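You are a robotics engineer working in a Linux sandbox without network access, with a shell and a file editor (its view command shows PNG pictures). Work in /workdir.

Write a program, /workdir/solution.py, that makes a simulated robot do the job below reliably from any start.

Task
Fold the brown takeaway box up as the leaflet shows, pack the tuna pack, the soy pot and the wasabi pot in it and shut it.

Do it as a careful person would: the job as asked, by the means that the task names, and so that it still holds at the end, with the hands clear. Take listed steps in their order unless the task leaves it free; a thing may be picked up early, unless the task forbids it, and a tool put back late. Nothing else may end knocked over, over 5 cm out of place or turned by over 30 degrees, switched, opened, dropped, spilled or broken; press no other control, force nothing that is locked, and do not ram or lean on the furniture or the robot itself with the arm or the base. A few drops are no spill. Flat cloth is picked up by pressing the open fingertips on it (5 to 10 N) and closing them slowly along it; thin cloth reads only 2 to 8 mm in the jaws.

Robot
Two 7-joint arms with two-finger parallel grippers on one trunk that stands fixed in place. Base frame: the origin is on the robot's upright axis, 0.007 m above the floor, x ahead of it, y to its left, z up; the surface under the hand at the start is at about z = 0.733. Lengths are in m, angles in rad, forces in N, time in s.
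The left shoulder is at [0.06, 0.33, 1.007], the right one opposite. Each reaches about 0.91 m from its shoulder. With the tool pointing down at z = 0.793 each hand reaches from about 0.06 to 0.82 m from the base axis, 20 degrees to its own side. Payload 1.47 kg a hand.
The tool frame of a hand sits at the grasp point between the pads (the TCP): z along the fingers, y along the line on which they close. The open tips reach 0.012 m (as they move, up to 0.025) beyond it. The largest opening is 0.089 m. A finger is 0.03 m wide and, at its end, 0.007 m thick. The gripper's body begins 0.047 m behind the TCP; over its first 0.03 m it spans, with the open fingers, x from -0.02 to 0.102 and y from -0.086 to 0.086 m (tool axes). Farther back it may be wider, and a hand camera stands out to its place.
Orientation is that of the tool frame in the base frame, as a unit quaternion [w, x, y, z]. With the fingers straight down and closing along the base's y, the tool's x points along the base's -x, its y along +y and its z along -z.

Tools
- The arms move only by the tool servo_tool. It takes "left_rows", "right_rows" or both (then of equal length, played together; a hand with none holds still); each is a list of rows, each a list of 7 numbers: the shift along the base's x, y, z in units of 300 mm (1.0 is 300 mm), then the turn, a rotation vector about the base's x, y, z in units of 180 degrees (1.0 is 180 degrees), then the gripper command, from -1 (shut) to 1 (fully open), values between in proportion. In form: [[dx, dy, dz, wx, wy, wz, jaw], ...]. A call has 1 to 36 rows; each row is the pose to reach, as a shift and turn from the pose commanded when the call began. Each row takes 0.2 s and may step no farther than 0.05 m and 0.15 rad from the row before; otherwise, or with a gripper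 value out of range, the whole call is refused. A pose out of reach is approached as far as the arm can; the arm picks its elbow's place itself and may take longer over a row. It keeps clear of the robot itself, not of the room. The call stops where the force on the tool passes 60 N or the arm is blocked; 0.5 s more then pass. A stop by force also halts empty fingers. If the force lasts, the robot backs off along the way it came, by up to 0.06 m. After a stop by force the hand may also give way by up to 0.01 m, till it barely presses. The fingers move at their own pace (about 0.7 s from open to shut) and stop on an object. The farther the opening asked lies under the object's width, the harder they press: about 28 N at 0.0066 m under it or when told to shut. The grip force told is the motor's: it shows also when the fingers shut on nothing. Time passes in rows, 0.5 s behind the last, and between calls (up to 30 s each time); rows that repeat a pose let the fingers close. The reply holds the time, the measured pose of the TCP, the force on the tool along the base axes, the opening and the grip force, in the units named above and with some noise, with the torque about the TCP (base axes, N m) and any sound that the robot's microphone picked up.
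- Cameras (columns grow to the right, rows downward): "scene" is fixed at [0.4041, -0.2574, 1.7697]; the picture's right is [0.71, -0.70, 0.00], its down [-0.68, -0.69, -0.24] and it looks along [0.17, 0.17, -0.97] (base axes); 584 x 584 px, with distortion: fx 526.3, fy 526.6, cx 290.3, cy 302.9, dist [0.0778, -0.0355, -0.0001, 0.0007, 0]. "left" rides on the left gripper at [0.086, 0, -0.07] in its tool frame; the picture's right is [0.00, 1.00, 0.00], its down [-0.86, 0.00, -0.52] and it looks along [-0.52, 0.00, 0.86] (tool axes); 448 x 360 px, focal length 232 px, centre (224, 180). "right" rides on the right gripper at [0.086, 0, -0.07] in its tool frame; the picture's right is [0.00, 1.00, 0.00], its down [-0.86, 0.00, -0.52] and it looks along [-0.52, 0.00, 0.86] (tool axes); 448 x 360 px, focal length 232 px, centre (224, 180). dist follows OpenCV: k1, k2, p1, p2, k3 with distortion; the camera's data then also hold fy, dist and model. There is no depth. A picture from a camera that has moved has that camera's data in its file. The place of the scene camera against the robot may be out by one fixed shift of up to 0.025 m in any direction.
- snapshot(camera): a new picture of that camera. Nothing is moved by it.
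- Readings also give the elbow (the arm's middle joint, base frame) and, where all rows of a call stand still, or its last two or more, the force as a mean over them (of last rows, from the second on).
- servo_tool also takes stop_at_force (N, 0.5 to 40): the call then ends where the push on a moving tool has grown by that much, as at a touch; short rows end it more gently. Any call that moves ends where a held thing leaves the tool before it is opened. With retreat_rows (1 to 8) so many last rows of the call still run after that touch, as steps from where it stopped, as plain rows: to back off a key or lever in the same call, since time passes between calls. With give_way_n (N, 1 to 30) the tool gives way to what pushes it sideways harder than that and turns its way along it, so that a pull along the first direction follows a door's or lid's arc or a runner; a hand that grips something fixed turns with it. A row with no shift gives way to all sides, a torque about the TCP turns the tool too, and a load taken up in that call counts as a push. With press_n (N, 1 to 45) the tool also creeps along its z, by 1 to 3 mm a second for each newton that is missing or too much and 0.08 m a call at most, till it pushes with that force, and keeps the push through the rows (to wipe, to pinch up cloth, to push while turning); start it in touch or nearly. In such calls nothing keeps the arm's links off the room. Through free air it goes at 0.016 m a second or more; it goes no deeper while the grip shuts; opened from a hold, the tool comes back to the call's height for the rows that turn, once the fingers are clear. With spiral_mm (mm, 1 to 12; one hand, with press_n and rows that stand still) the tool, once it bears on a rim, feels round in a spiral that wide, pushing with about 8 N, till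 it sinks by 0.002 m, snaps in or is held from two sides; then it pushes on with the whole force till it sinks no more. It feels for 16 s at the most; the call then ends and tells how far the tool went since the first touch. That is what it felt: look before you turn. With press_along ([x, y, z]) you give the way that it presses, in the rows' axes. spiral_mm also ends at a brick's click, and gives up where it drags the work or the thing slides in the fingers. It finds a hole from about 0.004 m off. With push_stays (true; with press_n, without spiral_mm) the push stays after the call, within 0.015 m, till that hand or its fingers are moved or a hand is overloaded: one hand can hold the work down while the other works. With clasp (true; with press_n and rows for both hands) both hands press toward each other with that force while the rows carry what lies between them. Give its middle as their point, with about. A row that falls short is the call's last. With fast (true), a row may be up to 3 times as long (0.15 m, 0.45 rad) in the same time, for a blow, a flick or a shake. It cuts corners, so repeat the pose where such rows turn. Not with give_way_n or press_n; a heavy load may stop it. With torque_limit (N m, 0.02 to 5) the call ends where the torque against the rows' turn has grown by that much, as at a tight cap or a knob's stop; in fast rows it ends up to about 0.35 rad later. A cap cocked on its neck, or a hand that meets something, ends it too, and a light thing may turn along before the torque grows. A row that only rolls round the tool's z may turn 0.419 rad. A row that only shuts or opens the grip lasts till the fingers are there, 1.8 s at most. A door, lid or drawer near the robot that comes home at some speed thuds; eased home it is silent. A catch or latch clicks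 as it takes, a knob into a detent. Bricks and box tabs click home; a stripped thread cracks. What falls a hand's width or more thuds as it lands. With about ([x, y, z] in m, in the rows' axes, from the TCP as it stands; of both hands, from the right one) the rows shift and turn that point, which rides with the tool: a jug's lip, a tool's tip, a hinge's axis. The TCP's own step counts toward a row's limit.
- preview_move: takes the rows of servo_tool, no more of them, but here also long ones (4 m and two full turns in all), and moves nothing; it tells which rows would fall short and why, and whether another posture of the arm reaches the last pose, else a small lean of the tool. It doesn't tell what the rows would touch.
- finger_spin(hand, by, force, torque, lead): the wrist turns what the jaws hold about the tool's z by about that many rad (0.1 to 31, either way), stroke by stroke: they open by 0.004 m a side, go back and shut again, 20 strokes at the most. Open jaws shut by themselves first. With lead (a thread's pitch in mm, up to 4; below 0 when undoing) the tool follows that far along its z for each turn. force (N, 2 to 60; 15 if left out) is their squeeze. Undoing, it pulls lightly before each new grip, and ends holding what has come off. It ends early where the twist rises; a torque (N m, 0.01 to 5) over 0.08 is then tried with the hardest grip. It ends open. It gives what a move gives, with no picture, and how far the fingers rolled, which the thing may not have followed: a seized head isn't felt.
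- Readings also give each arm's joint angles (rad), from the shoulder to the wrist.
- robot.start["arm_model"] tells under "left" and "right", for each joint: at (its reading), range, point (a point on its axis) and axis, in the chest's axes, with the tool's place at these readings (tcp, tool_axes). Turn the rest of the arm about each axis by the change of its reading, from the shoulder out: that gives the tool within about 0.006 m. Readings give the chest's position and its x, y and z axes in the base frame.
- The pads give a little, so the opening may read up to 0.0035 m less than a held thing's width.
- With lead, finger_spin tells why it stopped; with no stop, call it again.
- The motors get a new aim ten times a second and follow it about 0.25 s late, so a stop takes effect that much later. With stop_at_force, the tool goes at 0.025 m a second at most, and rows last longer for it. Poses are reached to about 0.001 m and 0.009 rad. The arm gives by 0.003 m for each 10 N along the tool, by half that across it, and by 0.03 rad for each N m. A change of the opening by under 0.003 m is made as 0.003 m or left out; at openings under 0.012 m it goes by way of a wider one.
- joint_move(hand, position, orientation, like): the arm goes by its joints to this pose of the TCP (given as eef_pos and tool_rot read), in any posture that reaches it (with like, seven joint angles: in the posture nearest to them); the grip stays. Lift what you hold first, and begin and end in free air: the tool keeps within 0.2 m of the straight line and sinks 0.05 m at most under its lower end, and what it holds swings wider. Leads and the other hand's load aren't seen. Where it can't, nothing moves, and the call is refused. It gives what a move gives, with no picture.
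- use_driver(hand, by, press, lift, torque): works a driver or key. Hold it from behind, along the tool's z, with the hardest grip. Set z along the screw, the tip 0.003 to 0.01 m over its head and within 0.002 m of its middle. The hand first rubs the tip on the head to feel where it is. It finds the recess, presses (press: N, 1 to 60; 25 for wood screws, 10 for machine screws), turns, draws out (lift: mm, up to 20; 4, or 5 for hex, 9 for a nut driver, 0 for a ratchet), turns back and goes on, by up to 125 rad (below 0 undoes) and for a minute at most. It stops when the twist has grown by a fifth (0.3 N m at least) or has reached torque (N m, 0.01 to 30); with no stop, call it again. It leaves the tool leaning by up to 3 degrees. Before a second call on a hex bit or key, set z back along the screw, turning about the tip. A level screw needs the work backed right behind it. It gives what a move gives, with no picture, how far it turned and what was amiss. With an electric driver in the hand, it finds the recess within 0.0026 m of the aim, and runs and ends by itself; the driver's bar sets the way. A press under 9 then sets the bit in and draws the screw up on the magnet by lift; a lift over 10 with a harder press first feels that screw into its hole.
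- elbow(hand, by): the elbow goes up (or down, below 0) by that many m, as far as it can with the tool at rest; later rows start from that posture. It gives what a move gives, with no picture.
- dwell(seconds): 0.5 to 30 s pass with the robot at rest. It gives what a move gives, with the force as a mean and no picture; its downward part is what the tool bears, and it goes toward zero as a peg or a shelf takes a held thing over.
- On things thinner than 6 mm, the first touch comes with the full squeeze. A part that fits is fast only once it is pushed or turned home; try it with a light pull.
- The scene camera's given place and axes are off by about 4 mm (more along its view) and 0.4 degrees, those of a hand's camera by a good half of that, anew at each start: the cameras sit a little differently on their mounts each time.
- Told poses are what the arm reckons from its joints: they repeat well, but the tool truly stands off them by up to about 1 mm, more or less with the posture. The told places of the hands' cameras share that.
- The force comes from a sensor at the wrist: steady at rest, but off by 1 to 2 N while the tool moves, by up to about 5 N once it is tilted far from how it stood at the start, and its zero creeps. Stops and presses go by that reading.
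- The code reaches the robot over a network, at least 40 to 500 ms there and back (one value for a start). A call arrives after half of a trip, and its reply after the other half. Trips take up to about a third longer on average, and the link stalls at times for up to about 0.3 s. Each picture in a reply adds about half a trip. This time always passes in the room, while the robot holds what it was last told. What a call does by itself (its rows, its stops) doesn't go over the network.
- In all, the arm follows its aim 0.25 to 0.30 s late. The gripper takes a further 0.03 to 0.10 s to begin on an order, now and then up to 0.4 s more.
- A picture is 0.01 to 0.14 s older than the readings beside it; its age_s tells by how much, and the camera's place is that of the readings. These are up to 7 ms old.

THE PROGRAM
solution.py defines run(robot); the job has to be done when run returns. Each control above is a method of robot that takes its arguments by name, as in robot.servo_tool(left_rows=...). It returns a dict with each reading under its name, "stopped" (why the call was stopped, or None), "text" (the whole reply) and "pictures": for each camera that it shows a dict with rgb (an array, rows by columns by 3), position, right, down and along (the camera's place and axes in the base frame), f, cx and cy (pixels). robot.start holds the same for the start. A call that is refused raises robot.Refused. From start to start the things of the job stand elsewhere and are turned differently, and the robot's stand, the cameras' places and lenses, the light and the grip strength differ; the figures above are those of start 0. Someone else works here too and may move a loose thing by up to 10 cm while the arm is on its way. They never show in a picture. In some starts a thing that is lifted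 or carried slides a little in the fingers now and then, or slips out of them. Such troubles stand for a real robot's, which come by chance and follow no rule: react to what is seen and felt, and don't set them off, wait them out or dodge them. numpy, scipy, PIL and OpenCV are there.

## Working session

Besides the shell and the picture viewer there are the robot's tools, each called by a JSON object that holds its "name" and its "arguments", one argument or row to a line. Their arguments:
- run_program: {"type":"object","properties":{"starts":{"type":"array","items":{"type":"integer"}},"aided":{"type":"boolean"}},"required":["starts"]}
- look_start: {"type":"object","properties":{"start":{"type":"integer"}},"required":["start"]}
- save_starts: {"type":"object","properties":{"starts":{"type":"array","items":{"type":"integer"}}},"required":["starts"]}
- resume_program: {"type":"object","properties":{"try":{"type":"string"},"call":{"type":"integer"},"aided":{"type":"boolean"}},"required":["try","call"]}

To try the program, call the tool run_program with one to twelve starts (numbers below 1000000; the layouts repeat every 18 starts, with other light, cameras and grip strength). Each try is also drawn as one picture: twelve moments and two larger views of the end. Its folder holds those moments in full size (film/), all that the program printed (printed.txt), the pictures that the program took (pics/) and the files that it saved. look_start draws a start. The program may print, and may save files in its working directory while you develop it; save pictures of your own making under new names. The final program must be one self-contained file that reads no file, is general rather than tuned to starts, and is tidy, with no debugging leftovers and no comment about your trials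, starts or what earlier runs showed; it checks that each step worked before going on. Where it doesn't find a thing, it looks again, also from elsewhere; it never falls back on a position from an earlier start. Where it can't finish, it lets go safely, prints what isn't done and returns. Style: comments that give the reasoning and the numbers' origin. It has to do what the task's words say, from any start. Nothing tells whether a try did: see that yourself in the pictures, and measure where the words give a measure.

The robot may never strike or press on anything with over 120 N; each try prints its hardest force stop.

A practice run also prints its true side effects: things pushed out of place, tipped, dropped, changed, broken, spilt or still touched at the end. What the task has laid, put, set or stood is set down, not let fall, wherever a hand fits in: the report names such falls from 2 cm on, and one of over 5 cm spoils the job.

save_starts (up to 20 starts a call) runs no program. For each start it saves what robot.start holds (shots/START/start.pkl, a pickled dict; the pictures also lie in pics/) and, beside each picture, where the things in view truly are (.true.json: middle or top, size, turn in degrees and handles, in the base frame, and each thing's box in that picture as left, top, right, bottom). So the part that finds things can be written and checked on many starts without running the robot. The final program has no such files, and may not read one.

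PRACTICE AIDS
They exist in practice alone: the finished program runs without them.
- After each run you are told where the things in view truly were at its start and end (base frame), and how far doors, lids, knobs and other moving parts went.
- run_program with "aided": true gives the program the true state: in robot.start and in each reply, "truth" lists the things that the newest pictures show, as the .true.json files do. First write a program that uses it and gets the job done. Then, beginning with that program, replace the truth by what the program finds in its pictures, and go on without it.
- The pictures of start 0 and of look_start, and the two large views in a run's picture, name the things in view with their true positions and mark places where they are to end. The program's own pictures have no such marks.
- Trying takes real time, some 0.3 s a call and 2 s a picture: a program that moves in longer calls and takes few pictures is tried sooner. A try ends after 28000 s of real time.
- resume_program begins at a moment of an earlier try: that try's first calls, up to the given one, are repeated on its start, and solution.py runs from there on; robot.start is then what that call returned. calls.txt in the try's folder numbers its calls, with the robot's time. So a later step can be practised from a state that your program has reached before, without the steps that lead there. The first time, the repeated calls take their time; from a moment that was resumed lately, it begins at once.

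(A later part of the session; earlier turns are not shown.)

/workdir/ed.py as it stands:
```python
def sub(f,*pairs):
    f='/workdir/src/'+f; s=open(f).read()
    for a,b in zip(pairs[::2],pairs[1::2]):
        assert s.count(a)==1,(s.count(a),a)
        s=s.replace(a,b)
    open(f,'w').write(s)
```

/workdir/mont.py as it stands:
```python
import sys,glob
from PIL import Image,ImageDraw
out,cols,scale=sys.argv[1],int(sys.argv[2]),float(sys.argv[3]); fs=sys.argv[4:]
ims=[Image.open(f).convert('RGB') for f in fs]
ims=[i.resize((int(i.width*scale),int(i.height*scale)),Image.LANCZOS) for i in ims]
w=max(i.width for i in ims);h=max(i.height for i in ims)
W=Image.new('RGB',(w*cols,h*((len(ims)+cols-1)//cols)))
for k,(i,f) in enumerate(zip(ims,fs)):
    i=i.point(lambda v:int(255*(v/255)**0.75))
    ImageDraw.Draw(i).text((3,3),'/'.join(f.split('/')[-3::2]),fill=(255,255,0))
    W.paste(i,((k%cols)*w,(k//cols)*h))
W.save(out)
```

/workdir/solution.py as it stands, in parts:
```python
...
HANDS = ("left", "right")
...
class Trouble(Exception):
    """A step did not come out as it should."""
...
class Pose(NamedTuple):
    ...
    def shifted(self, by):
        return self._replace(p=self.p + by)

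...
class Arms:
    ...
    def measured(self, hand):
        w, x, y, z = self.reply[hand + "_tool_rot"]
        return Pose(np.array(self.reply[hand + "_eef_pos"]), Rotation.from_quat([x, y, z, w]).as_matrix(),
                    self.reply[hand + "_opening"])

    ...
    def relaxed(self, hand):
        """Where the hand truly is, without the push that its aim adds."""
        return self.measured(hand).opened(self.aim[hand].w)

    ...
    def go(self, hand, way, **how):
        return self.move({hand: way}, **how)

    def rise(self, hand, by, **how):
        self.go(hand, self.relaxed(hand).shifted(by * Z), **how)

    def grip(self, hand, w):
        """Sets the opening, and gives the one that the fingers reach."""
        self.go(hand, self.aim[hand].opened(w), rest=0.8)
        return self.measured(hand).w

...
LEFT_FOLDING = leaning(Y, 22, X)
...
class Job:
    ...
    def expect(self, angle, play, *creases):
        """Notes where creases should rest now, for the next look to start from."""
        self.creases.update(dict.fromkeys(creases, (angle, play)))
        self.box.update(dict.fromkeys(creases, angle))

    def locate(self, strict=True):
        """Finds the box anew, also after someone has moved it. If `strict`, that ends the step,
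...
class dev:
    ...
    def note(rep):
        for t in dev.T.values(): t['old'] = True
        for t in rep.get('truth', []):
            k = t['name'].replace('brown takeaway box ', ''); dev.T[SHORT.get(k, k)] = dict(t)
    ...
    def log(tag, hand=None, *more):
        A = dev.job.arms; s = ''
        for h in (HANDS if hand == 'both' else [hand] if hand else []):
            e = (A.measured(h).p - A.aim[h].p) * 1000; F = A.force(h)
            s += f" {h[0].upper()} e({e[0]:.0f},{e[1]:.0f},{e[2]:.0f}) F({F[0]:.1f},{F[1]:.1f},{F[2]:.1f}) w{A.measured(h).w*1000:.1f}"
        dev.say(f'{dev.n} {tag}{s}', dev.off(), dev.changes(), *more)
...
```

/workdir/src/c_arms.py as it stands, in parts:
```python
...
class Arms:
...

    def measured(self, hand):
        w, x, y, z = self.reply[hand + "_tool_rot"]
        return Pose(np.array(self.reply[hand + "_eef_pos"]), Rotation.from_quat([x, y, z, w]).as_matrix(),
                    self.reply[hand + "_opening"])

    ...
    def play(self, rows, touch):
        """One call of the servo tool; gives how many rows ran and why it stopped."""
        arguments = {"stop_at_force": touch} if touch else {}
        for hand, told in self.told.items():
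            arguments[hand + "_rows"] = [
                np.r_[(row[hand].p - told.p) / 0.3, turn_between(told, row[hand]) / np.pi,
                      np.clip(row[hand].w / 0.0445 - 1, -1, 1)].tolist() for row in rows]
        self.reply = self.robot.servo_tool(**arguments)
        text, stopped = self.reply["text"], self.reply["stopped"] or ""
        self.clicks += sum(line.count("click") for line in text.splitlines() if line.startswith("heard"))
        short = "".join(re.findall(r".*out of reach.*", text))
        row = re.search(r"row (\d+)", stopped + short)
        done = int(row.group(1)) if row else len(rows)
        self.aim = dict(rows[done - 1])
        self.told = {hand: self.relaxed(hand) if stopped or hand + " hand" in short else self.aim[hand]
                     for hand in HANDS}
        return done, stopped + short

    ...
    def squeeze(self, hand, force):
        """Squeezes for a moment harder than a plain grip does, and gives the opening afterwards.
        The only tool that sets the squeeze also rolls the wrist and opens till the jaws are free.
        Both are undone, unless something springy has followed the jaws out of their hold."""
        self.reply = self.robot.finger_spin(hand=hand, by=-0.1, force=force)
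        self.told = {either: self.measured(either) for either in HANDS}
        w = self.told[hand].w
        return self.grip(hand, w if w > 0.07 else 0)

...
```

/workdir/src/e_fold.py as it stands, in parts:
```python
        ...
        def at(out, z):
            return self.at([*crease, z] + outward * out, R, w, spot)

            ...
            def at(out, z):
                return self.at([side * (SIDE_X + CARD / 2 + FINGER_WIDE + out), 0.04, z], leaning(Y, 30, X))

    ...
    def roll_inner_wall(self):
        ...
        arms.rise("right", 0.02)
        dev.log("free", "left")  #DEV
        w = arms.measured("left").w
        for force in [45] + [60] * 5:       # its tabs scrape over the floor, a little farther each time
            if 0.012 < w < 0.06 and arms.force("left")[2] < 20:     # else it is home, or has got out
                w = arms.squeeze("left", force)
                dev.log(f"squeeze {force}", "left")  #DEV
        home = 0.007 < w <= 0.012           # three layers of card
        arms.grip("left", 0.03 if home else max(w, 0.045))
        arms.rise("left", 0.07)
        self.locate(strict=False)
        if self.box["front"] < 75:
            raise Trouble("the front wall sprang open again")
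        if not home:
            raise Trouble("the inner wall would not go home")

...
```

```bash
cd /workdir && cut -c1-230 runs/104_start4051/log.txt
```

```text
== lock_front call 215 t 675.3 box(-1.3,-0.6,-0.3,0.6) fbe=79 ffe=85 fs=87 fro=52 inn=10 nbe=80 nfe=87 ns=90 top=46
353 start L e(0,0,0) F(0.9,0.4,0.3) w9.2 box(2.0,-3.0,-0.3,-0.7) fbe=79 ffe=85 fs=87 fro=52 inn=10 nbe=80 nfe=87 ns=90 top=46 top 45.8 inner 10.0 tipz 8.7
354 down 0.005 L e(0,-0,5) F(-3.7,4.1,9.6) w9.2 box(-3.0,-3.0,-0.3,0.3) fbe=64 ffe=90 fro=90 inn=113 nbe=65 nfe=90 ns=88 top=67 top 66.8 inner 113.2 tipz 8.7
355 down 0.01 L e(1,-0,9) F(-6.3,6.7,16.9) w9.2 box(-3.0,-3.0,-0.3,0.3) inn=112 top=68 top 68.5 inner 111.5 tipz 7.9
356 down 0.015 L e(2,-0,10) F(-5.0,6.2,17.7) w9.2 box(-3.0,-3.0,-0.3,0.3) inn=109 top=71 top 70.9 inner 109.2 tipz 3.4
357 down 0.02 L e(2,-0,13) F(-7.0,8.0,23.9) w9.2 box(-3.0,-3.0,-0.3,0.3) top=72 top 72.4 inner 107.8 tipz 2.1
358 down 0.025 L e(2,-0,18) F(-11.7,12.0,34.4) w9.2 box(-2.0,-4.0,-0.3,0.3) fs=88 inn=107 top 73.4 inner 106.9 tipz 1.9
359 up L e(0,1,-1) F(1.1,0.4,0.8) w9.2 box(-4.0,-2.9,-0.3,0.3)  top 73.3 inner 107.0 tipz 2.1
360 open L e(0,1,-1) F(0.4,0.9,1.1) w30.4 box(-4.0,-1.9,-0.3,0.3)  top 72.9 inner 106.0 tipz 2.4
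361 risen L e(-0,1,-1) F(0.5,0.4,0.0) w30.4 box(-4.0,-1.9,-0.3,0.3)  top 72.9 inner 106.0 tipz 71.9
   fits [0.53 0.41 0.34]
364  LOC (0.480,-0.144,0.7) box(-2.2,0.1,-0.3,0.3) q0.53 +-(0.2,0.5,0.10) ns:89/88 fs:93/88
== bring_box_near call 364 t 689.8 box(-2.2,0.1,-0.3,0.3) fbe=64 ffe=90 fs=88 fro=90 inn=106 nbe=65 nfe=90 ns=88 top=73
```

```bash
cd /workdir && cat > /tmp/e2.py <<'EOF'
from ed import sub
sub('e_fold.py', '''        arms.grip("left", 0.03 if home else max(w, 0.045))
        arms.rise("left", 0.07)
        self.locate(strict=False)
''', '''        if home:    # sliding down to the floor, the pads draw the tabs into the mouths of their slots
            arms.go("left", arms.aim["left"].shifted(-0.018 * Z), step=0.003, rest=1)
            dev.log("drawn", "left")  #DEV
            arms.rise("left", 0, step=0.005, rest=0.4)
        arms.grip("left", 0.03 if home else max(w, 0.045))
        arms.go("left", [arms.relaxed("left").shifted(0.09 * Z), self.at([0.02, 0.19, 0.12], LEFT_FOLDING)])
        self.locate()
''')
EOF
PYTHONPATH=. python3 /tmp/e2.py && ./mk bring_box_near 098 lock_front && cat >> solution.py <<'EOF'
_roll = Job.roll_inner_wall
def first(self):
    Job.roll_inner_wall = _roll
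    arms = self.arms
    arms.aim = {h: arms.measured(h) for h in HANDS}; arms.told = dict(arms.aim)
    dev.n = 358
    self.expect(90, 15, "front", "top", "inner")
    self.sprung = [{"front": angle, "top": 50, "inner": 50} for angle in (50, 20)]
    raise Trouble("sprang")
Job.roll_inner_wall = first
EOF
```

```text
/workdir/runs/098_start4051 call 215
```

{"name": "resume_program", "arguments": {
  "try": "103_start4051",
  "call": 358,
  "aided": true
}}

```text
start 4051: the program ran to its end; ended at 966 s after 189 calls; force stops 0; side effects: none; picture: runs/105_start4051/film.png
truly, at the start (base frame, m): brown takeaway box middle [0.523, -0.13, 0.746], turned 177.0 degrees; tuna pack middle [0.501, 0.191, 0.758], turned 39.0 degrees; brown takeaway box inside top [0.523, -0.132, 0.747], turned 177.0 degrees; soy pot middle [0.457, 0.244, 0.759], turned 39.0 degrees; wasabi pot middle [0.412, 0.3, 0.759], turned 39.0 degrees; grinder nut middle [0.415, 0.442, 0.911], turned -87.0 degrees; grinder head middle [0.415, 0.442, 0.88], turned -87.0 degrees; grinder barrel middle [0.415, 0.442, 0.816], turned -87.0 degrees; order tray middle [0.457, 0.244, 0.748], turned 39.0 degrees; brown takeaway box right side middle [0.411, -0.125, 0.746], turned to 0.0 degrees (shut 90.0, open 0.0); brown takeaway box back wall middle [0.518, -0.247, 0.746], turned to 0.0 degrees (shut 90.0, open 0.0); brown takeaway box right back ear middle [0.406, -0.241, 0.746], turned to 0.1 degrees (shut 90.0, open 0.0); grinder foot middle [0.415, 0.442, 0.828], turned -87.0 degrees; brown takeaway box left side middle [0.636, -0.135, 0.746], turned to 0.0 degrees (shut 90.0, open 0.0); brown takeaway box left back ear middle [0.63, -0.252, 0.746], turned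 to 0.1 degrees (shut 90.0, open 0.0); brown takeaway box lid middle [0.512, -0.359, 0.746], turned to -0.0 degrees (shut 90.0, open 0.0)
truly, at the end (base frame, m): brown takeaway box middle [0.482, -0.143, 0.746], turned 180.0 degrees; tuna pack middle [0.501, 0.191, 0.758], turned 39.0 degrees; brown takeaway box inside top [0.482, -0.144, 0.748], turned 180.0 degrees; soy pot middle [0.457, 0.244, 0.759], turned 39.0 degrees; wasabi pot middle [0.412, 0.3, 0.759], turned 39.0 degrees; brown takeaway box inner wall middle [0.483, -0.045, 0.799], turned to 66.5 degrees (shut 90.0, open 0.0); brown takeaway box wall top middle [0.483, -0.02, 0.79], turned to 47.1 degrees (shut 90.0, open 0.0); brown takeaway box front wall middle [0.483, -0.035, 0.766], turned to 51.9 degrees (shut 90.0, open 0.0); brown takeaway box lid middle [0.481, -0.372, 0.746], turned to -0.1 degrees (shut 90.0, open 0.0); brown takeaway box right back ear middle [0.421, -0.242, 0.772], turned to 65.9 degrees (shut 90.0, open 0.0); brown takeaway box left front ear middle [0.542, -0.052, 0.773], turned to 84.9 degrees (shut 90.0, open 0.0); brown takeaway box right lid wing middle [0.379, -0.375, 0.746], turned to 1.1 degrees (shut 90.0, open 0.0); brown takeaway box left back ear middle [0.544, -0.243, 0.773], turned to 65.1 degrees (shut 90.0, open 0.0); brown takeaway box back wall middle [0.482, -0.26, 0.746], turned to 0.1 degrees (shut 90.0, open 0.0); brown takeaway box lid flap middle [0.481, -0.479, 0.746], turned to 0.7 degrees (shut 90.0, open 0.0); brown takeaway box right side middle [0.395, -0.142, 0.772], turned to 88.3 degrees (shut 90.0, open 0.0)
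truly, parts that move: brown takeaway box right side turns from 90 (shut) to 0 (open) degrees: 0 at the start, 0 to 88.3 on the way, 88.3 at the end; brown takeaway box back wall turns from 90 (shut) to 0 (open) degrees: 0 at the start, -0.3 to 0.1 on the way, 0.1 at the end; brown takeaway box right back ear turns from 90 (shut) to 0 (open) degrees: 0.1 at the start, 0.1 to 65.9 on the way, 65.9 at the end; brown takeaway box left side turns from 90 (shut) to 0 (open) degrees: 0 at the start, 0 to 88.3 on the way, 86.9 at the end; brown takeaway box left back ear turns from 90 (shut) to 0 (open) degrees: 0.1 at the start, 0.1 to 65.1 on the way, 65.1 at the end; brown takeaway box lid turns from 90 (shut) to 0 (open) degrees: -0 at the start, -0.1 to 0.1 on the way, -0.1 at the end; brown takeaway box inner wall turns from 90 (shut) to 0 (open) degrees: 113.3 at the start, 66 to 113.7 on the way, 66.5 at the end; brown takeaway box front wall turns from 90 (shut) to 0 (open) degrees: 90.1 at the start, 51.4 to 90.6 on the way, 51.9 at the end
Trouble: sprang
Trouble: the front wall sprang open again
Trouble: the front wall sprang open again
Trouble: the tabs did not click into their slots
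Trouble: the box is not where it was
Trouble: the front wall sprang open again
Not done: raising and locking the front wall; folding the back wall, the wings and the flap; packing the tuna pack; packing the soy pot; packing the wasabi pot; shutting the lid
```

```bash
cd /workdir && cut -c1-230 runs/105_start4051/log.txt; sed -n 96,116p runs/097_start4047/calls.txt | tr '\n' ';'; ls runs/097_start4047/pics/*.png | xargs -n1 basename | sed -n 25,50p | tr '\n' ' '
```

```text
== lock_front call 215 t 678.7 box(-1.3,-0.6,-0.3,0.6) fbe=79 ffe=85 fs=87 fro=52 inn=10 nbe=80 nfe=87 ns=90 top=46
358 TROUBLE sprang L e(0,0,0) F(0.2,0.3,0.2) w30.4 R e(0,0,0) F(0.0,-0.2,-0.1) w60.1 box(-1.3,-0.6,-0.3,0.6) fbe=79 ffe=85 fs=87 fro=52 inn=10 nbe=80 nfe=87 ns=90 top=46
   fits [0.69 0.8  0.78]
369  LOC (0.482,-0.144,0.4) box(-1.4,-1.3,-0.3,-0.4) q0.80 +-(0.2,0.3,0.06) ns:89/88 fs:87/87 fro:51/52
   fits [0.54 0.69 0.68]
378  LOC (0.483,-0.144,0.3) box(-1.7,-0.7,-0.3,-0.3) q0.69 +-(0.2,0.5,0.08) ns:90/88 fs:88/87 fro:50/51
380 roll L e(1,-1,4) F(0.9,2.1,4.3) w28.8 box(-1.7,-0.7,-0.3,-0.3) fbe=64 ffe=90 fro=89 inn=96 nbe=65 nfe=90 ns=88 top=56
381 squeeze L e(0,-0,2) F(1.1,1.6,2.6) w20.9 box(-1.7,-0.7,-0.3,-0.3) inn=103 top=61
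382 squeeze L e(-0,2,-0) F(-1.1,5.0,2.6) w9.2 box(-1.7,-0.7,-0.3,-0.3) inn=114 top=66 21.4
   ! 383 ['stopped in row 1 (right hand): the held thing left the tool; the commanded pose is now the measured one']
384 free L e(-0,-0,0) F(0.1,0.9,1.2) w9.2 box(-1.7,-2.7,-0.3,-0.3) 
385 drawn L e(2,-0,12) F(-5.7,6.5,21.1) w9.2 box(-1.7,-2.7,-0.3,-0.3) inn=111 top=69
   fits [0.5  0.67 0.47]
391  LOC (0.483,-0.144,0.3) box(-1.6,-1.1,-0.3,-0.3) q0.67 +-(0.2,0.4,0.09) ns:91/88 fs:88/87
391 TROUBLE the front wall sprang open again L e(0,-0,-0) F(0.1,0.3,0.4) w0.0 R e(0,0,0) F(-0.2,-0.1,-0.1) w60.1 box(-1.6,-1.1,-0.3,-0.3) ffe=85 fro=52 inn=66 nfe=86 top=47
   fits [0.71 0.79 0.61]
402  LOC (0.482,-0.144,0.4) box(-1.5,-1.3,-0.3,-0.4) q0.79 +-(0.2,0.2,0.07) ns:89/88 fs:88/87
   fits [0.54 0.69 0.67]
411  LOC (0.483,-0.144,0.3) box(-1.7,0.2,-0.3,-0.3) q0.69 +-(0.2,0.5,0.08) ns:90/88 fs:88/87 fro:50/51
413 roll L e(1,-1,4) F(1.2,1.9,4.1) w28.8 box(-1.7,-0.8,-0.3,-0.3) ffe=90 fro=89 inn=96 nfe=90 top=56
   ! 414 ['stopped in row 3 (left hand): the held thing left the tool; the commanded pose is now the measured one']
415 squeeze L e(-0,0,-0) F(-0.6,3.1,1.0) w19.6 box(-1.7,-0.8,-0.3,-0.3) inn=104 top=63
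416 squeeze L e(-0,2,0) F(-1.4,6.2,1.7) w9.2 box(-1.7,-0.8,-0.3,-0.3) inn=114 top=66 22.1
   ! 417 ['stopped in row 1 (right hand): the held thing left the tool; the commanded pose is now the measured one']
418 free L e(1,-0,0) F(0.6,0.8,0.5) w9.2 box(-1.7,-2.8,-0.3,-0.3) 
419 drawn L e(2,-0,12) F(-4.4,5.9,20.8) w9.2 box(-1.7,-2.8,-0.3,-0.3) inn=111 top=69
   fits [0.52 0.69 0.68]
425  LOC (0.483,-0.146,-0.1) box(-2.4,-0.9,-0.3,0.1) q0.69 +-(0.2,0.5,0.08) ns:90/88 fs:88/87 fro:51/52
425 TROUBLE the front wall sprang open again L e(0,0,1) F(0.8,0.4,0.7) w0.0 R e(0,0,-0) F(0.4,0.0,0.2) w60.1 box(-2.4,-0.9,-0.3,0.1) ffe=85 fro=52 inn=66 nfe=86 top=47
   fits [0.71 0.8  0.62]
436  LOC (0.483,-0.146,-0.0) box(-2.2,-0.9,-0.3,0.0) q0.80 +-(0.2,0.2,0.07) ns:89/88 fs:87/87
   fits [0.53 0.68 0.68]
445  LOC (0.483,-0.147,-0.2) box(-1.4,-0.5,-0.3,0.2) q0.68 +-(0.2,0.5,0.08) ns:90/88 fs:88/87 fro:50/51
447 roll L e(0,-1,3) F(1.2,1.2,4.2) w28.8 box(-1.4,-0.5,-0.3,0.2) ffe=90 fro=89 inn=96 nfe=90 top=56
448 squeeze L e(-1,1,-0) F(0.8,1.2,1.3) w19.2 box(-1.4,-0.5,-0.3,0.2) inn=103 top=65
449 squeeze L e(-0,2,-1) F(-0.9,4.9,2.1) w9.2 box(-1.4,-0.5,-0.3,0.2) inn=112 top=68 20.8
   ! 450 ['stopped in row 1 (right hand): the held thing left the tool; the commanded pose is now the measured one']
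451 free L e(-0,0,-1) F(0.6,0.3,0.6) w9.2 box(-1.4,-2.5,-0.3,0.2) 
452 drawn L e(2,0,12) F(-5.8,7.9,20.6) w9.2 box(-1.4,-2.5,-0.3,0.2) inn=110 top=70
   fits [0.7  0.53 0.48]
458  LOC (0.484,-0.148,-0.0) box(-2.0,-0.4,-0.3,0.0) q0.70 +-(0.2,0.8,0.13) ns:91/88 fs:89/88 fro:90/90
463 seat L e(8,-5,24) F(2.1,1.1,31.4) w0.0 box(-2.6,-2.6,-0.3,0.0) inn=108
469 seat L e(10,-6,29) F(3.3,1.1,37.6) w0.0 box(-2.8,-6.6,-0.3,0.0) 
470 TROUBLE the tabs did not click into their slots L e(-1,0,0) F(0.1,0.0,-0.3) w0.0 R e(-0,1,0) F(0.4,-0.2,0.0) w60.1 box(-3.8,-18.6,-0.3,0.0) fro=52 inn=66 top=48
   fits [0.52 0.81 0.81]
481  LOC (0.482,-0.160,0.3) box(-1.3,-0.3,-0.3,-0.3) q0.81 +-(0.2,0.3,0.06) ns:89/88 fs:88/87 fro:51/52
   fits [0.53 0.7  0.67]
490  LOC (0.483,-0.160,0.2) box(-1.6,0.1,-0.3,-0.2) q0.70 +-(0.2,0.5,0.08) ns:90/88 fs:88/87 fro:50/52
492 roll L e(0,-2,3) F(0.3,0.7,3.1) w29.3 box(-1.6,0.1,-0.3,-0.2) fro=89 inn=95 top=57
493 squeeze L e(-0,-0,1) F(0.0,-0.4,1.0) w20.4 box(-1.6,0.1,-0.3,-0.2) inn=103 top=63
494 squeeze L e(-0,2,-0) F(-2.0,4.4,2.1) w9.2 box(-1.6,-0.9,-0.3,-0.2) inn=113 top=66 20.3
   ! 495 ['stopped in row 1 (right hand): the held thing left the tool; the commanded pose is now the measured one']
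496 free L e(-0,-0,-0) F(-0.1,0.0,-0.2) w9.2 box(-1.6,-2.9,-0.3,-0.2) 
497 drawn L e(2,-0,12) F(-7.2,7.0,20.8) w9.2 box(-1.6,-2.9,-0.3,-0.2) inn=111 top=69
   fits [0.52 0.71 0.66]
503  LOC (0.483,-0.139,-0.1) box(-2.4,-0.7,-0.3,0.1) q0.71 +-(0.2,0.4,0.08) ns:90/88 fs:88/87 fro:51/52
503 TROUBLE the box is not where it was L e(-1,-1,1) F(-0.6,-0.5,0.1) w0.0 R e(0,-0,-0) F(-0.3,0.1,0.5) w60.1 box(-2.4,-0.7,-0.3,0.1) ffe=85 fro=52 inn=66 nfe=86 top=46
   fits [0.7  0.81 0.61]
514  LOC (0.483,-0.139,0.0) box(-1.9,-0.9,-0.3,-0.0) q0.81 +-(0.2,0.2,0.07) ns:89/88 fs:87/87
   fits [0.53 0.68 0.67]
523  LOC (0.483,-0.139,-0.1) box(-2.3,-0.5,-0.3,0.1) q0.68 +-(0.2,0.5,0.08) ns:91/88 fs:88/87 fro:51/52
525 roll L e(0,-1,3) F(0.2,0.0,3.5) w29.3 box(-2.3,-0.5,-0.3,0.1) ffe=90 fro=89 inn=96 nfe=90 top=56
526 squeeze L e(-0,-0,0) F(0.1,-0.3,1.5) w20.4 box(-2.3,-0.5,-0.3,0.1) inn=103 top=63
527 squeeze L e(0,2,-0) F(1.1,1.9,0.1) w9.2 box(-2.3,-0.5,-0.3,0.1) inn=113 top=66 21.4
   ! 528 ['stopped in row 1 (right hand): the held thing left the tool; the commanded pose is now the measured one']
529 free L e(0,1,-0) F(-0.5,0.3,0.2) w9.2 box(-1.3,-2.5,-0.3,0.1) 
530 drawn L e(2,0,12) F(-5.7,7.4,20.6) w9.2 box(-1.3,-2.5,-0.3,0.1) inn=111 top=69
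   fits [0.53 0.67 0.7 ]
536  LOC (0.484,-0.142,-0.4) box(-2.3,-0.6,-0.3,0.4) q0.70 +-(0.2,0.5,0.08) ns:90/88 fs:88/87 fro:51/52
536 TROUBLE the front wall sprang open again L e(-0,-1,-0) F(-0.5,-0.1,0.0) w0.0 R e(1,-0,0) F(-0.2,0.2,-0.2) w60.1 box(-2.3,-0.6,-0.3,0.4) ffe=85 fro=52 inn=66 nfe=86 top=47
   fits [0.7  0.8  0.62]
547  LOC (0.484,-0.142,-0.3) box(-2.1,-1.3,-0.3,0.3) q0.80 +-(0.2,0.2,0.07) ns:89/88 fs:88/87
== failed call 547 t 965.0 box(-2.1,-1.3,-0.3,0.3) fbe=65 ffe=85 fs=87 fro=52 inn=66 nbe=66 nfe=86 ns=88 top=47
96 171.7 s servo_tool;97 173.8 s servo_tool;98 176.0 s servo_tool;99 178.8 s servo_tool;100 179.8 s servo_tool;101 181.5 s servo_tool;102 182.7 s servo_tool;103 183.0 s snapshot;104 183.1 s snapshot;105 183.3 s snapshot;106 184.8 s servo_tool;107 187.4 s servo_tool;108 191.2 s servo_tool;109 194.4 s joint_move;110 196.2 s joint_move;111 196.3 s snapshot;112 196.5 s snapshot;113 196.7 s snapshot;114 201.2 s servo_tool;115 203.2 s servo_tool;116 204.8 s servo_tool;100_right.png 101_scene.png 127_left.png 128_right.png 129_scene.png 136_left.png 137_right.png 138_scene.png 145_left.png 146_right.png 147_scene.png 170_left.png 171_right.png 172_scene.png 188_left.png 189_right.png 190_scene.png 198_left.png 199_right.png 200_scene.png 205_left.png 206_right.png 208_scene.png 213_left.png 214_right.png 215_scene.png 
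```

```bash
cd /workdir && tail -12 solution.py > /tmp/tail.py && cat > /tmp/e3.py <<'EOF'
from ed import sub
sub('e_fold.py', '''        if home:    # sliding down to the floor, the pads draw the tabs into the mouths of their slots
            arms.go("left", arms.aim["left"].shifted(-0.018 * Z), step=0.003, rest=1)
''', '''        if home:    # dragging downward for some seconds, the pads ease the tabs into the mouths of their slots
            arms.go("left", arms.aim["left"].shifted(-0.021 * Z), step=0.001, rest=5)
''')
EOF
PYTHONPATH=. python3 /tmp/e3.py && ./mk bring_box_near 098 lock_front && grep -v "^LAST" /tmp/tail.py >> solution.py && tail -13 solution.py | cut -c1-80
```

```text
/workdir/runs/098_start4051 call 215
FIRST='lock_front'
LAST='bring_box_near'
FIRST='lock_front'
_roll = Job.roll_inner_wall
def first(self):
    Job.roll_inner_wall = _roll
    arms = self.arms
    arms.aim = {h: arms.measured(h) for h in HANDS}; arms.told = dict(arms.aim)
    dev.n = 358
    self.expect(90, 15, "front", "top", "inner")
    self.sprung = [{"front": angle, "top": 50, "inner": 50} for angle in (50, 20
    raise Trouble("sprang")
Job.roll_inner_wall = first
```

{"name": "resume_program", "arguments": {
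  "try": "103_start4051",
  "call": 358,
  "aided": true
}}

```text
start 4051: the program ran to its end; ended at 749 s after 40 calls; force stops 0; side effects: none; picture: runs/106_start4051/film.png
truly, at the start (base frame, m): brown takeaway box middle [0.523, -0.13, 0.746], turned 177.0 degrees; tuna pack middle [0.501, 0.191, 0.758], turned 39.0 degrees; brown takeaway box inside top [0.523, -0.132, 0.747], turned 177.0 degrees; soy pot middle [0.457, 0.244, 0.759], turned 39.0 degrees; wasabi pot middle [0.412, 0.3, 0.759], turned 39.0 degrees; grinder nut middle [0.415, 0.442, 0.911], turned -87.0 degrees; grinder head middle [0.415, 0.442, 0.88], turned -87.0 degrees; grinder barrel middle [0.415, 0.442, 0.816], turned -87.0 degrees; order tray middle [0.457, 0.244, 0.748], turned 39.0 degrees; brown takeaway box right side middle [0.411, -0.125, 0.746], turned to 0.0 degrees (shut 90.0, open 0.0); brown takeaway box back wall middle [0.518, -0.247, 0.746], turned to 0.0 degrees (shut 90.0, open 0.0); brown takeaway box right back ear middle [0.406, -0.241, 0.746], turned to 0.1 degrees (shut 90.0, open 0.0); grinder foot middle [0.415, 0.442, 0.828], turned -87.0 degrees; brown takeaway box left side middle [0.636, -0.135, 0.746], turned to 0.0 degrees (shut 90.0, open 0.0); brown takeaway box left back ear middle [0.63, -0.252, 0.746], turned to 0.1 degrees (shut 90.0, open 0.0); brown takeaway box lid middle [0.512, -0.359, 0.746], turned to -0.0 degrees (shut 90.0, open 0.0)
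truly, at the end (base frame, m): brown takeaway box middle [0.481, -0.146, 0.746], turned -180.0 degrees; tuna pack middle [0.501, 0.191, 0.758], turned 39.0 degrees; brown takeaway box inside top [0.481, -0.148, 0.748], turned -180.0 degrees; soy pot middle [0.457, 0.244, 0.759], turned 39.0 degrees; wasabi pot middle [0.412, 0.3, 0.759], turned 39.0 degrees; brown takeaway box wall top middle [0.481, -0.057, 0.797], turned to 90.0 degrees (shut 90.0, open 0.0); brown takeaway box inner wall middle [0.481, -0.061, 0.772], turned to 89.2 degrees (shut 90.0, open 0.0); brown takeaway box front wall middle [0.481, -0.054, 0.772], turned to 89.4 degrees (shut 90.0, open 0.0); brown takeaway box left back ear middle [0.543, -0.246, 0.772], turned to 64.5 degrees (shut 90.0, open 0.0); brown takeaway box back wall middle [0.482, -0.263, 0.746], turned to -0.1 degrees (shut 90.0, open 0.0); brown takeaway box right back ear middle [0.421, -0.247, 0.772], turned to 65.3 degrees (shut 90.0, open 0.0); brown takeaway box left side middle [0.568, -0.145, 0.772], turned to 89.3 degrees (shut 90.0, open 0.0); brown takeaway box right side middle [0.394, -0.147, 0.772], turned to 89.3 degrees (shut 90.0, open 0.0); brown takeaway box lid middle [0.483, -0.375, 0.746], turned to 0.1 degrees (shut 90.0, open 0.0); brown takeaway box left lid wing middle [0.585, -0.378, 0.746], turned to 1.1 degrees (shut 90.0, open 0.0); brown takeaway box right lid wing middle [0.381, -0.379, 0.746], turned to 1.1 degrees (shut 90.0, open 0.0)
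truly, parts that move: brown takeaway box right side turns from 90 (shut) to 0 (open) degrees: 0 at the start, 0 to 89.3 on the way, 89.3 at the end; brown takeaway box back wall turns from 90 (shut) to 0 (open) degrees: 0 at the start, -0.1 to 0 on the way, -0.1 at the end; brown takeaway box right back ear turns from 90 (shut) to 0 (open) degrees: 0.1 at the start, 0.1 to 65.3 on the way, 65.3 at the end; brown takeaway box left side turns from 90 (shut) to 0 (open) degrees: 0 at the start, 0 to 89.3 on the way, 89.3 at the end; brown takeaway box left back ear turns from 90 (shut) to 0 (open) degrees: 0.1 at the start, 0.1 to 64.5 on the way, 64.5 at the end; brown takeaway box lid turns from 90 (shut) to 0 (open) degrees: -0 at the start, -0 to 0.1 on the way, 0.1 at the end; brown takeaway box inner wall turns from 90 (shut) to 0 (open) degrees: 66 at the start, 66 to 113.4 on the way, 89.2 at the end; brown takeaway box wall top turns from 90 (shut) to 0 (open) degrees: 47.4 at the start, 47.4 to 90 on the way, 90 at the end
Trouble: sprang
The box is folded, packed and shut.
```

```bash
cd /workdir && grep -v "LOC\|!" runs/106_start4051/log.txt | cut -c1-200 | head -30; cd runs/097_start4047/pics; python3 ../../../mont.py /workdir/v/f4047.png 3 0.7 099_left.png 100_right.png 101_scene.png 127_left.png 128_right.png 129_scene.png 136_left.png 137_right.png 138_scene.png
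```

```text
== lock_front call 215 t 678.7 box(-1.3,-0.6,-0.3,0.6) fbe=79 ffe=85 fs=87 fro=52 inn=10 nbe=80 nfe=87 ns=90 top=46
358 TROUBLE sprang L e(0,0,0) F(0.2,0.3,0.2) w30.4 R e(0,0,0) F(0.0,-0.2,-0.1) w60.1 box(-1.3,-0.6,-0.3,0.6) fbe=79 ffe=85 fs=87 fro=52 inn=10 nbe=80 nfe=87 ns=90 top=46
   fits [0.7  0.8  0.78]
   fits [0.53 0.68 0.67]
380 roll L e(1,-2,4) F(1.1,1.4,4.2) w29.3 box(-1.7,-0.6,-0.3,-0.2) fbe=64 ffe=90 fro=89 inn=96 nbe=65 nfe=90 ns=88 top=56
381 squeeze L e(1,-0,1) F(1.2,1.5,2.0) w20.9 box(-1.7,-0.6,-0.3,-0.2) inn=103 top=62
382 squeeze L e(0,2,0) F(1.9,4.0,1.6) w9.2 box(-1.7,-0.6,-0.3,-0.2) inn=113 top=66 19.6
384 free L e(0,1,-0) F(0.1,0.4,0.5) w9.2 box(-1.7,-1.6,-0.3,-0.2) 
386 drawn L e(2,0,15) F(-7.4,9.0,26.7) w9.2 box(-1.7,-2.6,-0.3,-0.2) inn=108 top=72
   fits [0.69 0.46 0.55]
397 seat L e(7,-7,25) F(0.6,0.0,34.0) w0.0 box(-3.9,1.9,-0.3,-0.3) fs=89 inn=89 ns=89 top=90
== bring_box_near call 398 t 749.3 box(-3.9,1.9,-0.3,-0.3) fbe=64 ffe=90 fs=89 fro=89 inn=89 nbe=65 nfe=90 ns=89 top=90
```

View /workdir/v/f4047.png

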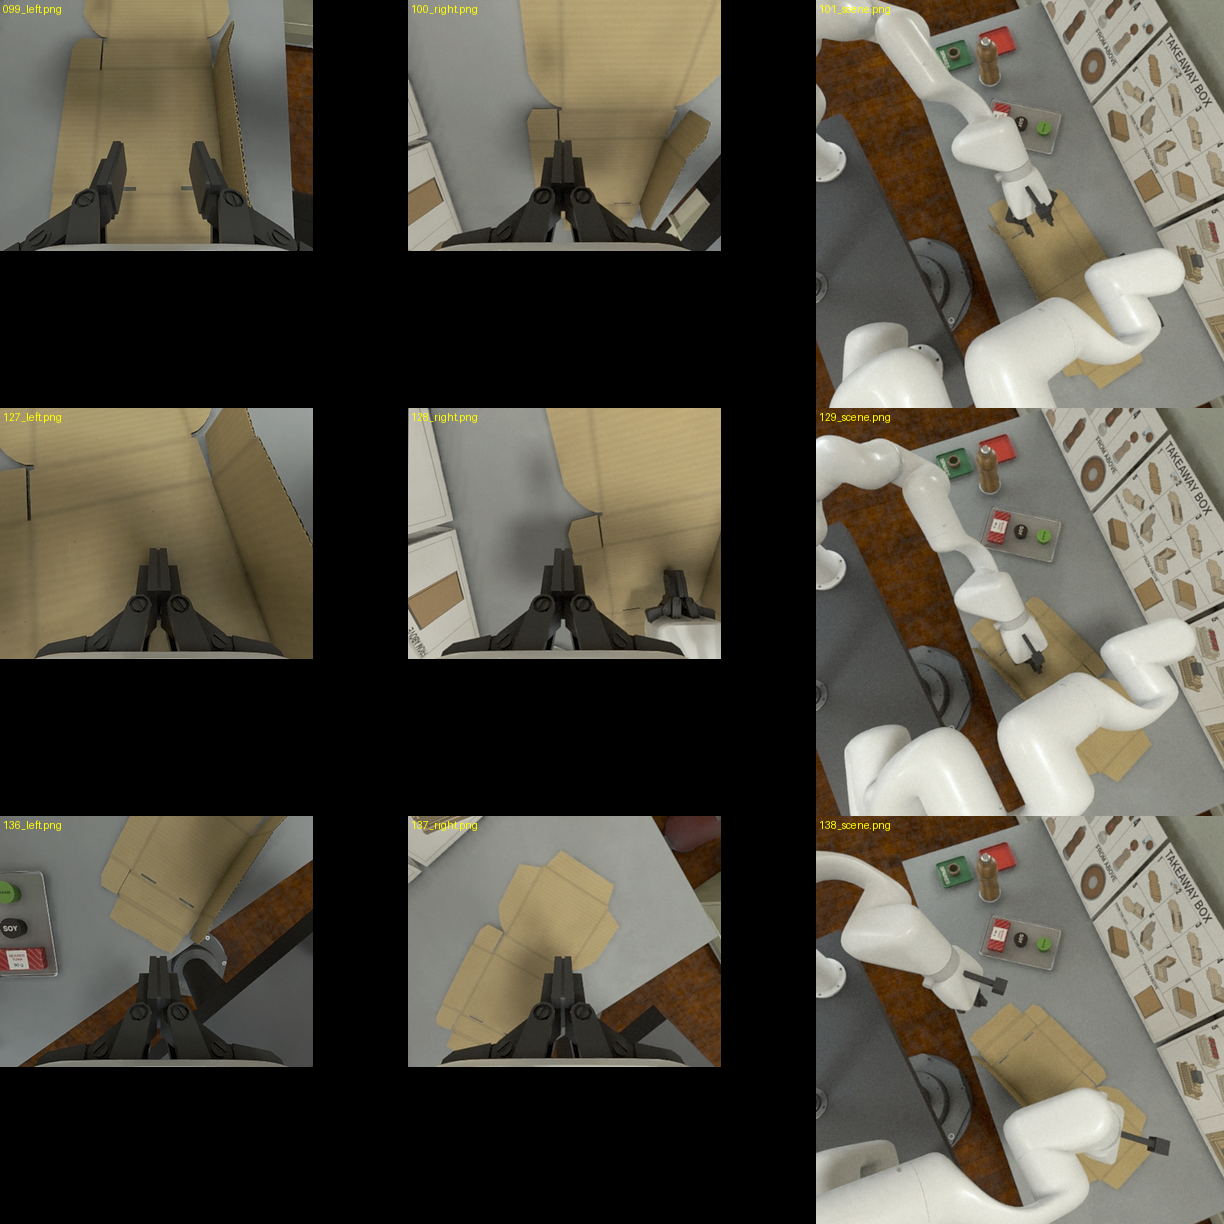

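```bash
cd /workdir && cat > /tmp/e4.py <<'EOF'
from ed import sub
sub('c_arms.py', '''    def measured(self, hand):''', '''    def note(self, reply):
        self.reply = reply
        self.clicks += sum(line.count("click") for line in reply["text"].splitlines() if line.startswith("heard"))

    def measured(self, hand):''',
'''        self.reply = self.robot.servo_tool(**arguments)
''', '''        self.note(self.robot.servo_tool(**arguments))
''', '''        self.clicks += sum(line.count("click") for line in text.splitlines() if line.startswith("heard"))
''', '', '''        self.reply = self.robot.finger_spin(hand=hand, by=-0.1, force=force)
''', '''        self.note(self.robot.finger_spin(hand=hand, by=-0.1, force=force))
''')
EOF
PYTHONPATH=. python3 /tmp/e4.py && ./mk final; grep -n "dev\b\|DEV" solution.py; awk 'length>115' solution.py; wc -l solution.py; python3 -m pyflakes solution.py 2>&1 | head; mkdir -p bak/s107 && cp src/* bak/s107/ && cp solution.py bak/s107/solution_final.py
```

```text
1541 solution.py
python3.13: No module named pyflakes
```

{"name": "run_program", "arguments": {
  "starts": [4055,4056,4057,4058,4059,4060,4061,4062,4063,4064,4065,4066]
}}

```text
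start 4055: the program ran to its end; ended at 803 s after 397 calls; force stops 0; side effects: none; picture: runs/107_start4055/film.png
truly, at the start (base frame, m): brown takeaway box middle [0.553, -0.114, 0.751], turned -152.0 degrees; tuna pack middle [0.662, 0.31, 0.763], turned 132.0 degrees; brown takeaway box inside top [0.554, -0.115, 0.753], turned -152.0 degrees; soy pot middle [0.609, 0.262, 0.763], turned 132.0 degrees; wasabi pot middle [0.554, 0.212, 0.763], turned 132.0 degrees; brown takeaway box right side middle [0.454, -0.167, 0.751], turned to 0.0 degrees (shut 90.0, open 0.0); brown takeaway box right front ear middle [0.399, -0.064, 0.751], turned to -0.0 degrees (shut 90.0, open 0.0); brown takeaway box front wall middle [0.497, -0.011, 0.751], turned to 0.1 degrees (shut 90.0, open 0.0); brown takeaway box wall top middle [0.483, 0.015, 0.751], turned to 0.0 degrees (shut 90.0, open 0.0); brown takeaway box right back ear middle [0.51, -0.27, 0.751], turned to 0.1 degrees (shut 90.0, open 0.0); brown takeaway box inner wall middle [0.47, 0.04, 0.751], turned to 0.0 degrees (shut 90.0, open 0.0); brown takeaway box back wall middle [0.609, -0.217, 0.751], turned to 0.0 degrees (shut 90.0, open 0.0); grinder nut middle [0.519, 0.487, 0.903], turned -83.0 degrees; grinder head middle [0.519, 0.488, 0.875], turned -83.0 degrees; brown takeaway box left side middle [0.652, -0.061, 0.751], turned to 0.0 degrees (shut 90.0, open 0.0); brown takeaway box left front ear middle [0.596, 0.043, 0.751], turned to -0.0 degrees (shut 90.0, open 0.0)
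truly, at the end (base frame, m): brown takeaway box middle [0.465, -0.143, 0.751], turned -180.0 degrees; brown takeaway box wall top middle [0.464, -0.054, 0.802], turned to 94.1 degrees (shut 90.0, open 0.0); brown takeaway box front wall middle [0.464, -0.051, 0.777], turned to 89.5 degrees (shut 90.0, open 0.0); brown takeaway box inner wall middle [0.465, -0.058, 0.776], turned to 85.1 degrees (shut 90.0, open 0.0); brown takeaway box lid flap middle [0.465, -0.062, 0.775], turned to 87.0 degrees (shut 90.0, open 0.0); brown takeaway box back wall middle [0.466, -0.235, 0.777], turned to 89.0 degrees (shut 90.0, open 0.0); brown takeaway box left back ear middle [0.524, -0.23, 0.777], turned to 91.7 degrees (shut 90.0, open 0.0); brown takeaway box lid middle [0.465, -0.149, 0.799], turned to 93.0 degrees (shut 90.0, open 0.0); brown takeaway box right lid wing middle [0.382, -0.147, 0.779], turned to 87.9 degrees (shut 90.0, open 0.0); brown takeaway box left lid wing middle [0.545, -0.146, 0.779], turned to 95.4 degrees (shut 90.0, open 0.0); brown takeaway box left side middle [0.552, -0.142, 0.777], turned to 89.7 degrees (shut 90.0, open 0.0); brown takeaway box right side middle [0.378, -0.143, 0.777], turned to 89.7 degrees (shut 90.0, open 0.0); order tray middle [0.609, 0.262, 0.753], turned 132.0 degrees; grinder head middle [0.519, 0.488, 0.875], turned -83.0 degrees; grinder barrel middle [0.519, 0.487, 0.816], turned -83.0 degrees; grinder foot middle [0.519, 0.487, 0.827], turned -83.0 degrees
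truly, parts that move: brown takeaway box right side turns from 90 (shut) to 0 (open) degrees: 0 at the start, 0 to 153.7 on the way, 89.7 at the end; brown takeaway box right front ear turns from 90 (shut) to 0 (open) degrees: -0 at the start, -54.8 to 141.5 on the way, 89.6 at the end; brown takeaway box front wall turns from 90 (shut) to 0 (open) degrees: 0.1 at the start, -0.3 to 91.1 on the way, 89.5 at the end; brown takeaway box wall top turns from 90 (shut) to 0 (open) degrees: 0 at the start, 0 to 96.3 on the way, 94.1 at the end; brown takeaway box right back ear turns from 90 (shut) to 0 (open) degrees: 0.1 at the start, -54.8 to 157.7 on the way, 91.7 at the end; brown takeaway box inner wall turns from 90 (shut) to 0 (open) degrees: 0 at the start, 0 to 105.7 on the way, 85.1 at the end; brown takeaway box back wall turns from 90 (shut) to 0 (open) degrees: 0 at the start, -0.9 to 90.6 on the way, 89 at the end; brown takeaway box left side turns from 90 (shut) to 0 (open) degrees: 0 at the start, 0 to 148.7 on the way, 89.7 at the end
The box is folded, packed and shut.

start 4056: the program ran to its end; ended at 802 s after 397 calls; force stops 0; side effects: none; picture: runs/107_start4056/film.png
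truly, at the start (base frame, m): brown takeaway box middle [0.517, -0.226, 0.734], turned -176.0 degrees; tuna pack middle [0.454, 0.145, 0.747], turned -59.0 degrees; brown takeaway box inside top [0.517, -0.228, 0.735], turned -176.0 degrees; soy pot middle [0.517, 0.183, 0.747], turned -59.0 degrees; wasabi pot middle [0.583, 0.222, 0.747], turned -59.0 degrees; brown takeaway box right side middle [0.405, -0.234, 0.734], turned to 0.0 degrees (shut 90.0, open 0.0); brown takeaway box front wall middle [0.509, -0.109, 0.734], turned to 0.1 degrees (shut 90.0, open 0.0); grinder nut middle [0.543, 0.395, 0.896], turned -93.0 degrees; brown takeaway box right front ear middle [0.397, -0.117, 0.734], turned to -0.0 degrees (shut 90.0, open 0.0); brown takeaway box wall top middle [0.507, -0.081, 0.734], turned to 0.0 degrees (shut 90.0, open 0.0); brown takeaway box back wall middle [0.526, -0.343, 0.734], turned to 0.0 degrees (shut 90.0, open 0.0); grinder head middle [0.543, 0.395, 0.866], turned -93.0 degrees; brown takeaway box left side middle [0.629, -0.218, 0.734], turned to 0.0 degrees (shut 90.0, open 0.0); brown takeaway box right back ear middle [0.414, -0.351, 0.734], turned to 0.1 degrees (shut 90.0, open 0.0); brown takeaway box inner wall middle [0.504, -0.052, 0.734], turned to 0.0 degrees (shut 90.0, open 0.0); brown takeaway box left front ear middle [0.62, -0.101, 0.734], turned to -0.0 degrees (shut 90.0, open 0.0)
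truly, at the end (base frame, m): brown takeaway box middle [0.469, -0.139, 0.734], turned 180.0 degrees; brown takeaway box inside top [0.469, -0.141, 0.735], turned 180.0 degrees; brown takeaway box wall top middle [0.469, -0.05, 0.785], turned to 94.9 degrees (shut 90.0, open 0.0); brown takeaway box front wall middle [0.469, -0.047, 0.76], turned to 89.5 degrees (shut 90.0, open 0.0); brown takeaway box inner wall middle [0.469, -0.054, 0.759], turned to 84.3 degrees (shut 90.0, open 0.0); order tray middle [0.517, 0.183, 0.736], turned -59.0 degrees; brown takeaway box back wall middle [0.468, -0.231, 0.76], turned to 87.8 degrees (shut 90.0, open 0.0); brown takeaway box left back ear middle [0.526, -0.228, 0.759], turned to 89.5 degrees (shut 90.0, open 0.0); brown takeaway box lid middle [0.468, -0.146, 0.782], turned to 94.4 degrees (shut 90.0, open 0.0); brown takeaway box right lid wing middle [0.386, -0.143, 0.762], turned to 87.9 degrees (shut 90.0, open 0.0); brown takeaway box left lid wing middle [0.548, -0.144, 0.762], turned to 96.0 degrees (shut 90.0, open 0.0); brown takeaway box right side middle [0.382, -0.138, 0.76], turned to 89.8 degrees (shut 90.0, open 0.0); brown takeaway box left side middle [0.555, -0.14, 0.76], turned to 90.0 degrees (shut 90.0, open 0.0); grinder head middle [0.543, 0.395, 0.866], turned -93.0 degrees; grinder nut middle [0.543, 0.395, 0.896], turned -93.0 degrees; grinder barrel middle [0.543, 0.395, 0.803], turned -93.0 degrees
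truly, parts that move: brown takeaway box right side turns from 90 (shut) to 0 (open) degrees: 0 at the start, 0 to 151.9 on the way, 89.8 at the end; brown takeaway box front wall turns from 90 (shut) to 0 (open) degrees: 0.1 at the start, -1.2 to 91 on the way, 89.5 at the end; brown takeaway box right front ear turns from 90 (shut) to 0 (open) degrees: -0 at the start, -48.5 to 140.6 on the way, 89.6 at the end; brown takeaway box wall top turns from 90 (shut) to 0 (open) degrees: 0 at the start, 0 to 97.5 on the way, 94.9 at the end; brown takeaway box back wall turns from 90 (shut) to 0 (open) degrees: 0 at the start, 0 to 90.6 on the way, 87.8 at the end; brown takeaway box left side turns from 90 (shut) to 0 (open) degrees: 0 at the start, 0 to 155.9 on the way, 90 at the end; brown takeaway box right back ear turns from 90 (shut) to 0 (open) degrees: 0.1 at the start, -48.5 to 159.9 on the way, 89.8 at the end; brown takeaway box inner wall turns from 90 (shut) to 0 (open) degrees: 0 at the start, 0 to 99.8 on the way, 84.3 at the end
The box is folded, packed and shut.

start 4057: the program ran to its end; ended at 975 s after 431 calls; force stops 2, the hardest at 90 N; side effects: none; picture: runs/107_start4057/film.png
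truly, at the start (base frame, m): brown takeaway box middle [0.594, -0.25, 0.737], turned 162.0 degrees; tuna pack middle [0.487, 0.045, 0.749], turned 14.0 degrees; brown takeaway box inside top [0.594, -0.252, 0.739], turned 162.0 degrees; soy pot middle [0.47, 0.118, 0.75], turned 14.0 degrees; wasabi pot middle [0.451, 0.195, 0.75], turned 14.0 degrees; grinder nut middle [0.522, 0.342, 0.887], turned -88.0 degrees; grinder head middle [0.522, 0.342, 0.859], turned -88.0 degrees; order tray middle [0.47, 0.118, 0.74], turned 14.0 degrees; brown takeaway box right back ear middle [0.452, -0.328, 0.738], turned to 0.1 degrees (shut 90.0, open 0.0); brown takeaway box right side middle [0.487, -0.216, 0.737], turned to -0.0 degrees (shut 90.0, open 0.0); grinder barrel middle [0.522, 0.342, 0.801], turned -88.0 degrees; brown takeaway box right lid wing middle [0.427, -0.441, 0.738], turned to 0.0 degrees (shut 90.0, open 0.0); brown takeaway box back wall middle [0.559, -0.362, 0.738], turned to 0.1 degrees (shut 90.0, open 0.0); brown takeaway box right front ear middle [0.523, -0.104, 0.738], turned to 0.0 degrees (shut 90.0, open 0.0); brown takeaway box lid middle [0.525, -0.469, 0.738], turned to -0.1 degrees (shut 90.0, open 0.0); grinder foot middle [0.522, 0.342, 0.812], turned -88.0 degrees
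truly, at the end (base frame, m): brown takeaway box middle [0.463, -0.151, 0.737], turned 180.0 degrees; order tray middle [0.47, 0.118, 0.74], turned 14.0 degrees; brown takeaway box wall top middle [0.463, -0.062, 0.788], turned to 94.5 degrees (shut 90.0, open 0.0); brown takeaway box front wall middle [0.463, -0.059, 0.763], turned to 89.5 degrees (shut 90.0, open 0.0); brown takeaway box inner wall middle [0.463, -0.066, 0.763], turned to 84.6 degrees (shut 90.0, open 0.0); brown takeaway box back wall middle [0.463, -0.242, 0.763], turned to 90.4 degrees (shut 90.0, open 0.0); brown takeaway box left back ear middle [0.521, -0.238, 0.763], turned to 93.5 degrees (shut 90.0, open 0.0); brown takeaway box lid middle [0.463, -0.156, 0.785], turned to 91.8 degrees (shut 90.0, open 0.0); brown takeaway box left lid wing middle [0.543, -0.153, 0.765], turned to 97.1 degrees (shut 90.0, open 0.0); brown takeaway box right lid wing middle [0.38, -0.153, 0.765], turned to 88.0 degrees (shut 90.0, open 0.0); brown takeaway box left side middle [0.55, -0.151, 0.763], turned to 89.9 degrees (shut 90.0, open 0.0); brown takeaway box right side middle [0.377, -0.151, 0.763], turned to 89.9 degrees (shut 90.0, open 0.0); spares dish middle [0.437, 0.464, 0.742], turned -88.0 degrees; scrap dish middle [0.587, 0.47, 0.742], turned -88.0 degrees; box leaflet middle [0.901, -0.064, 0.869], turned -88.0 degrees
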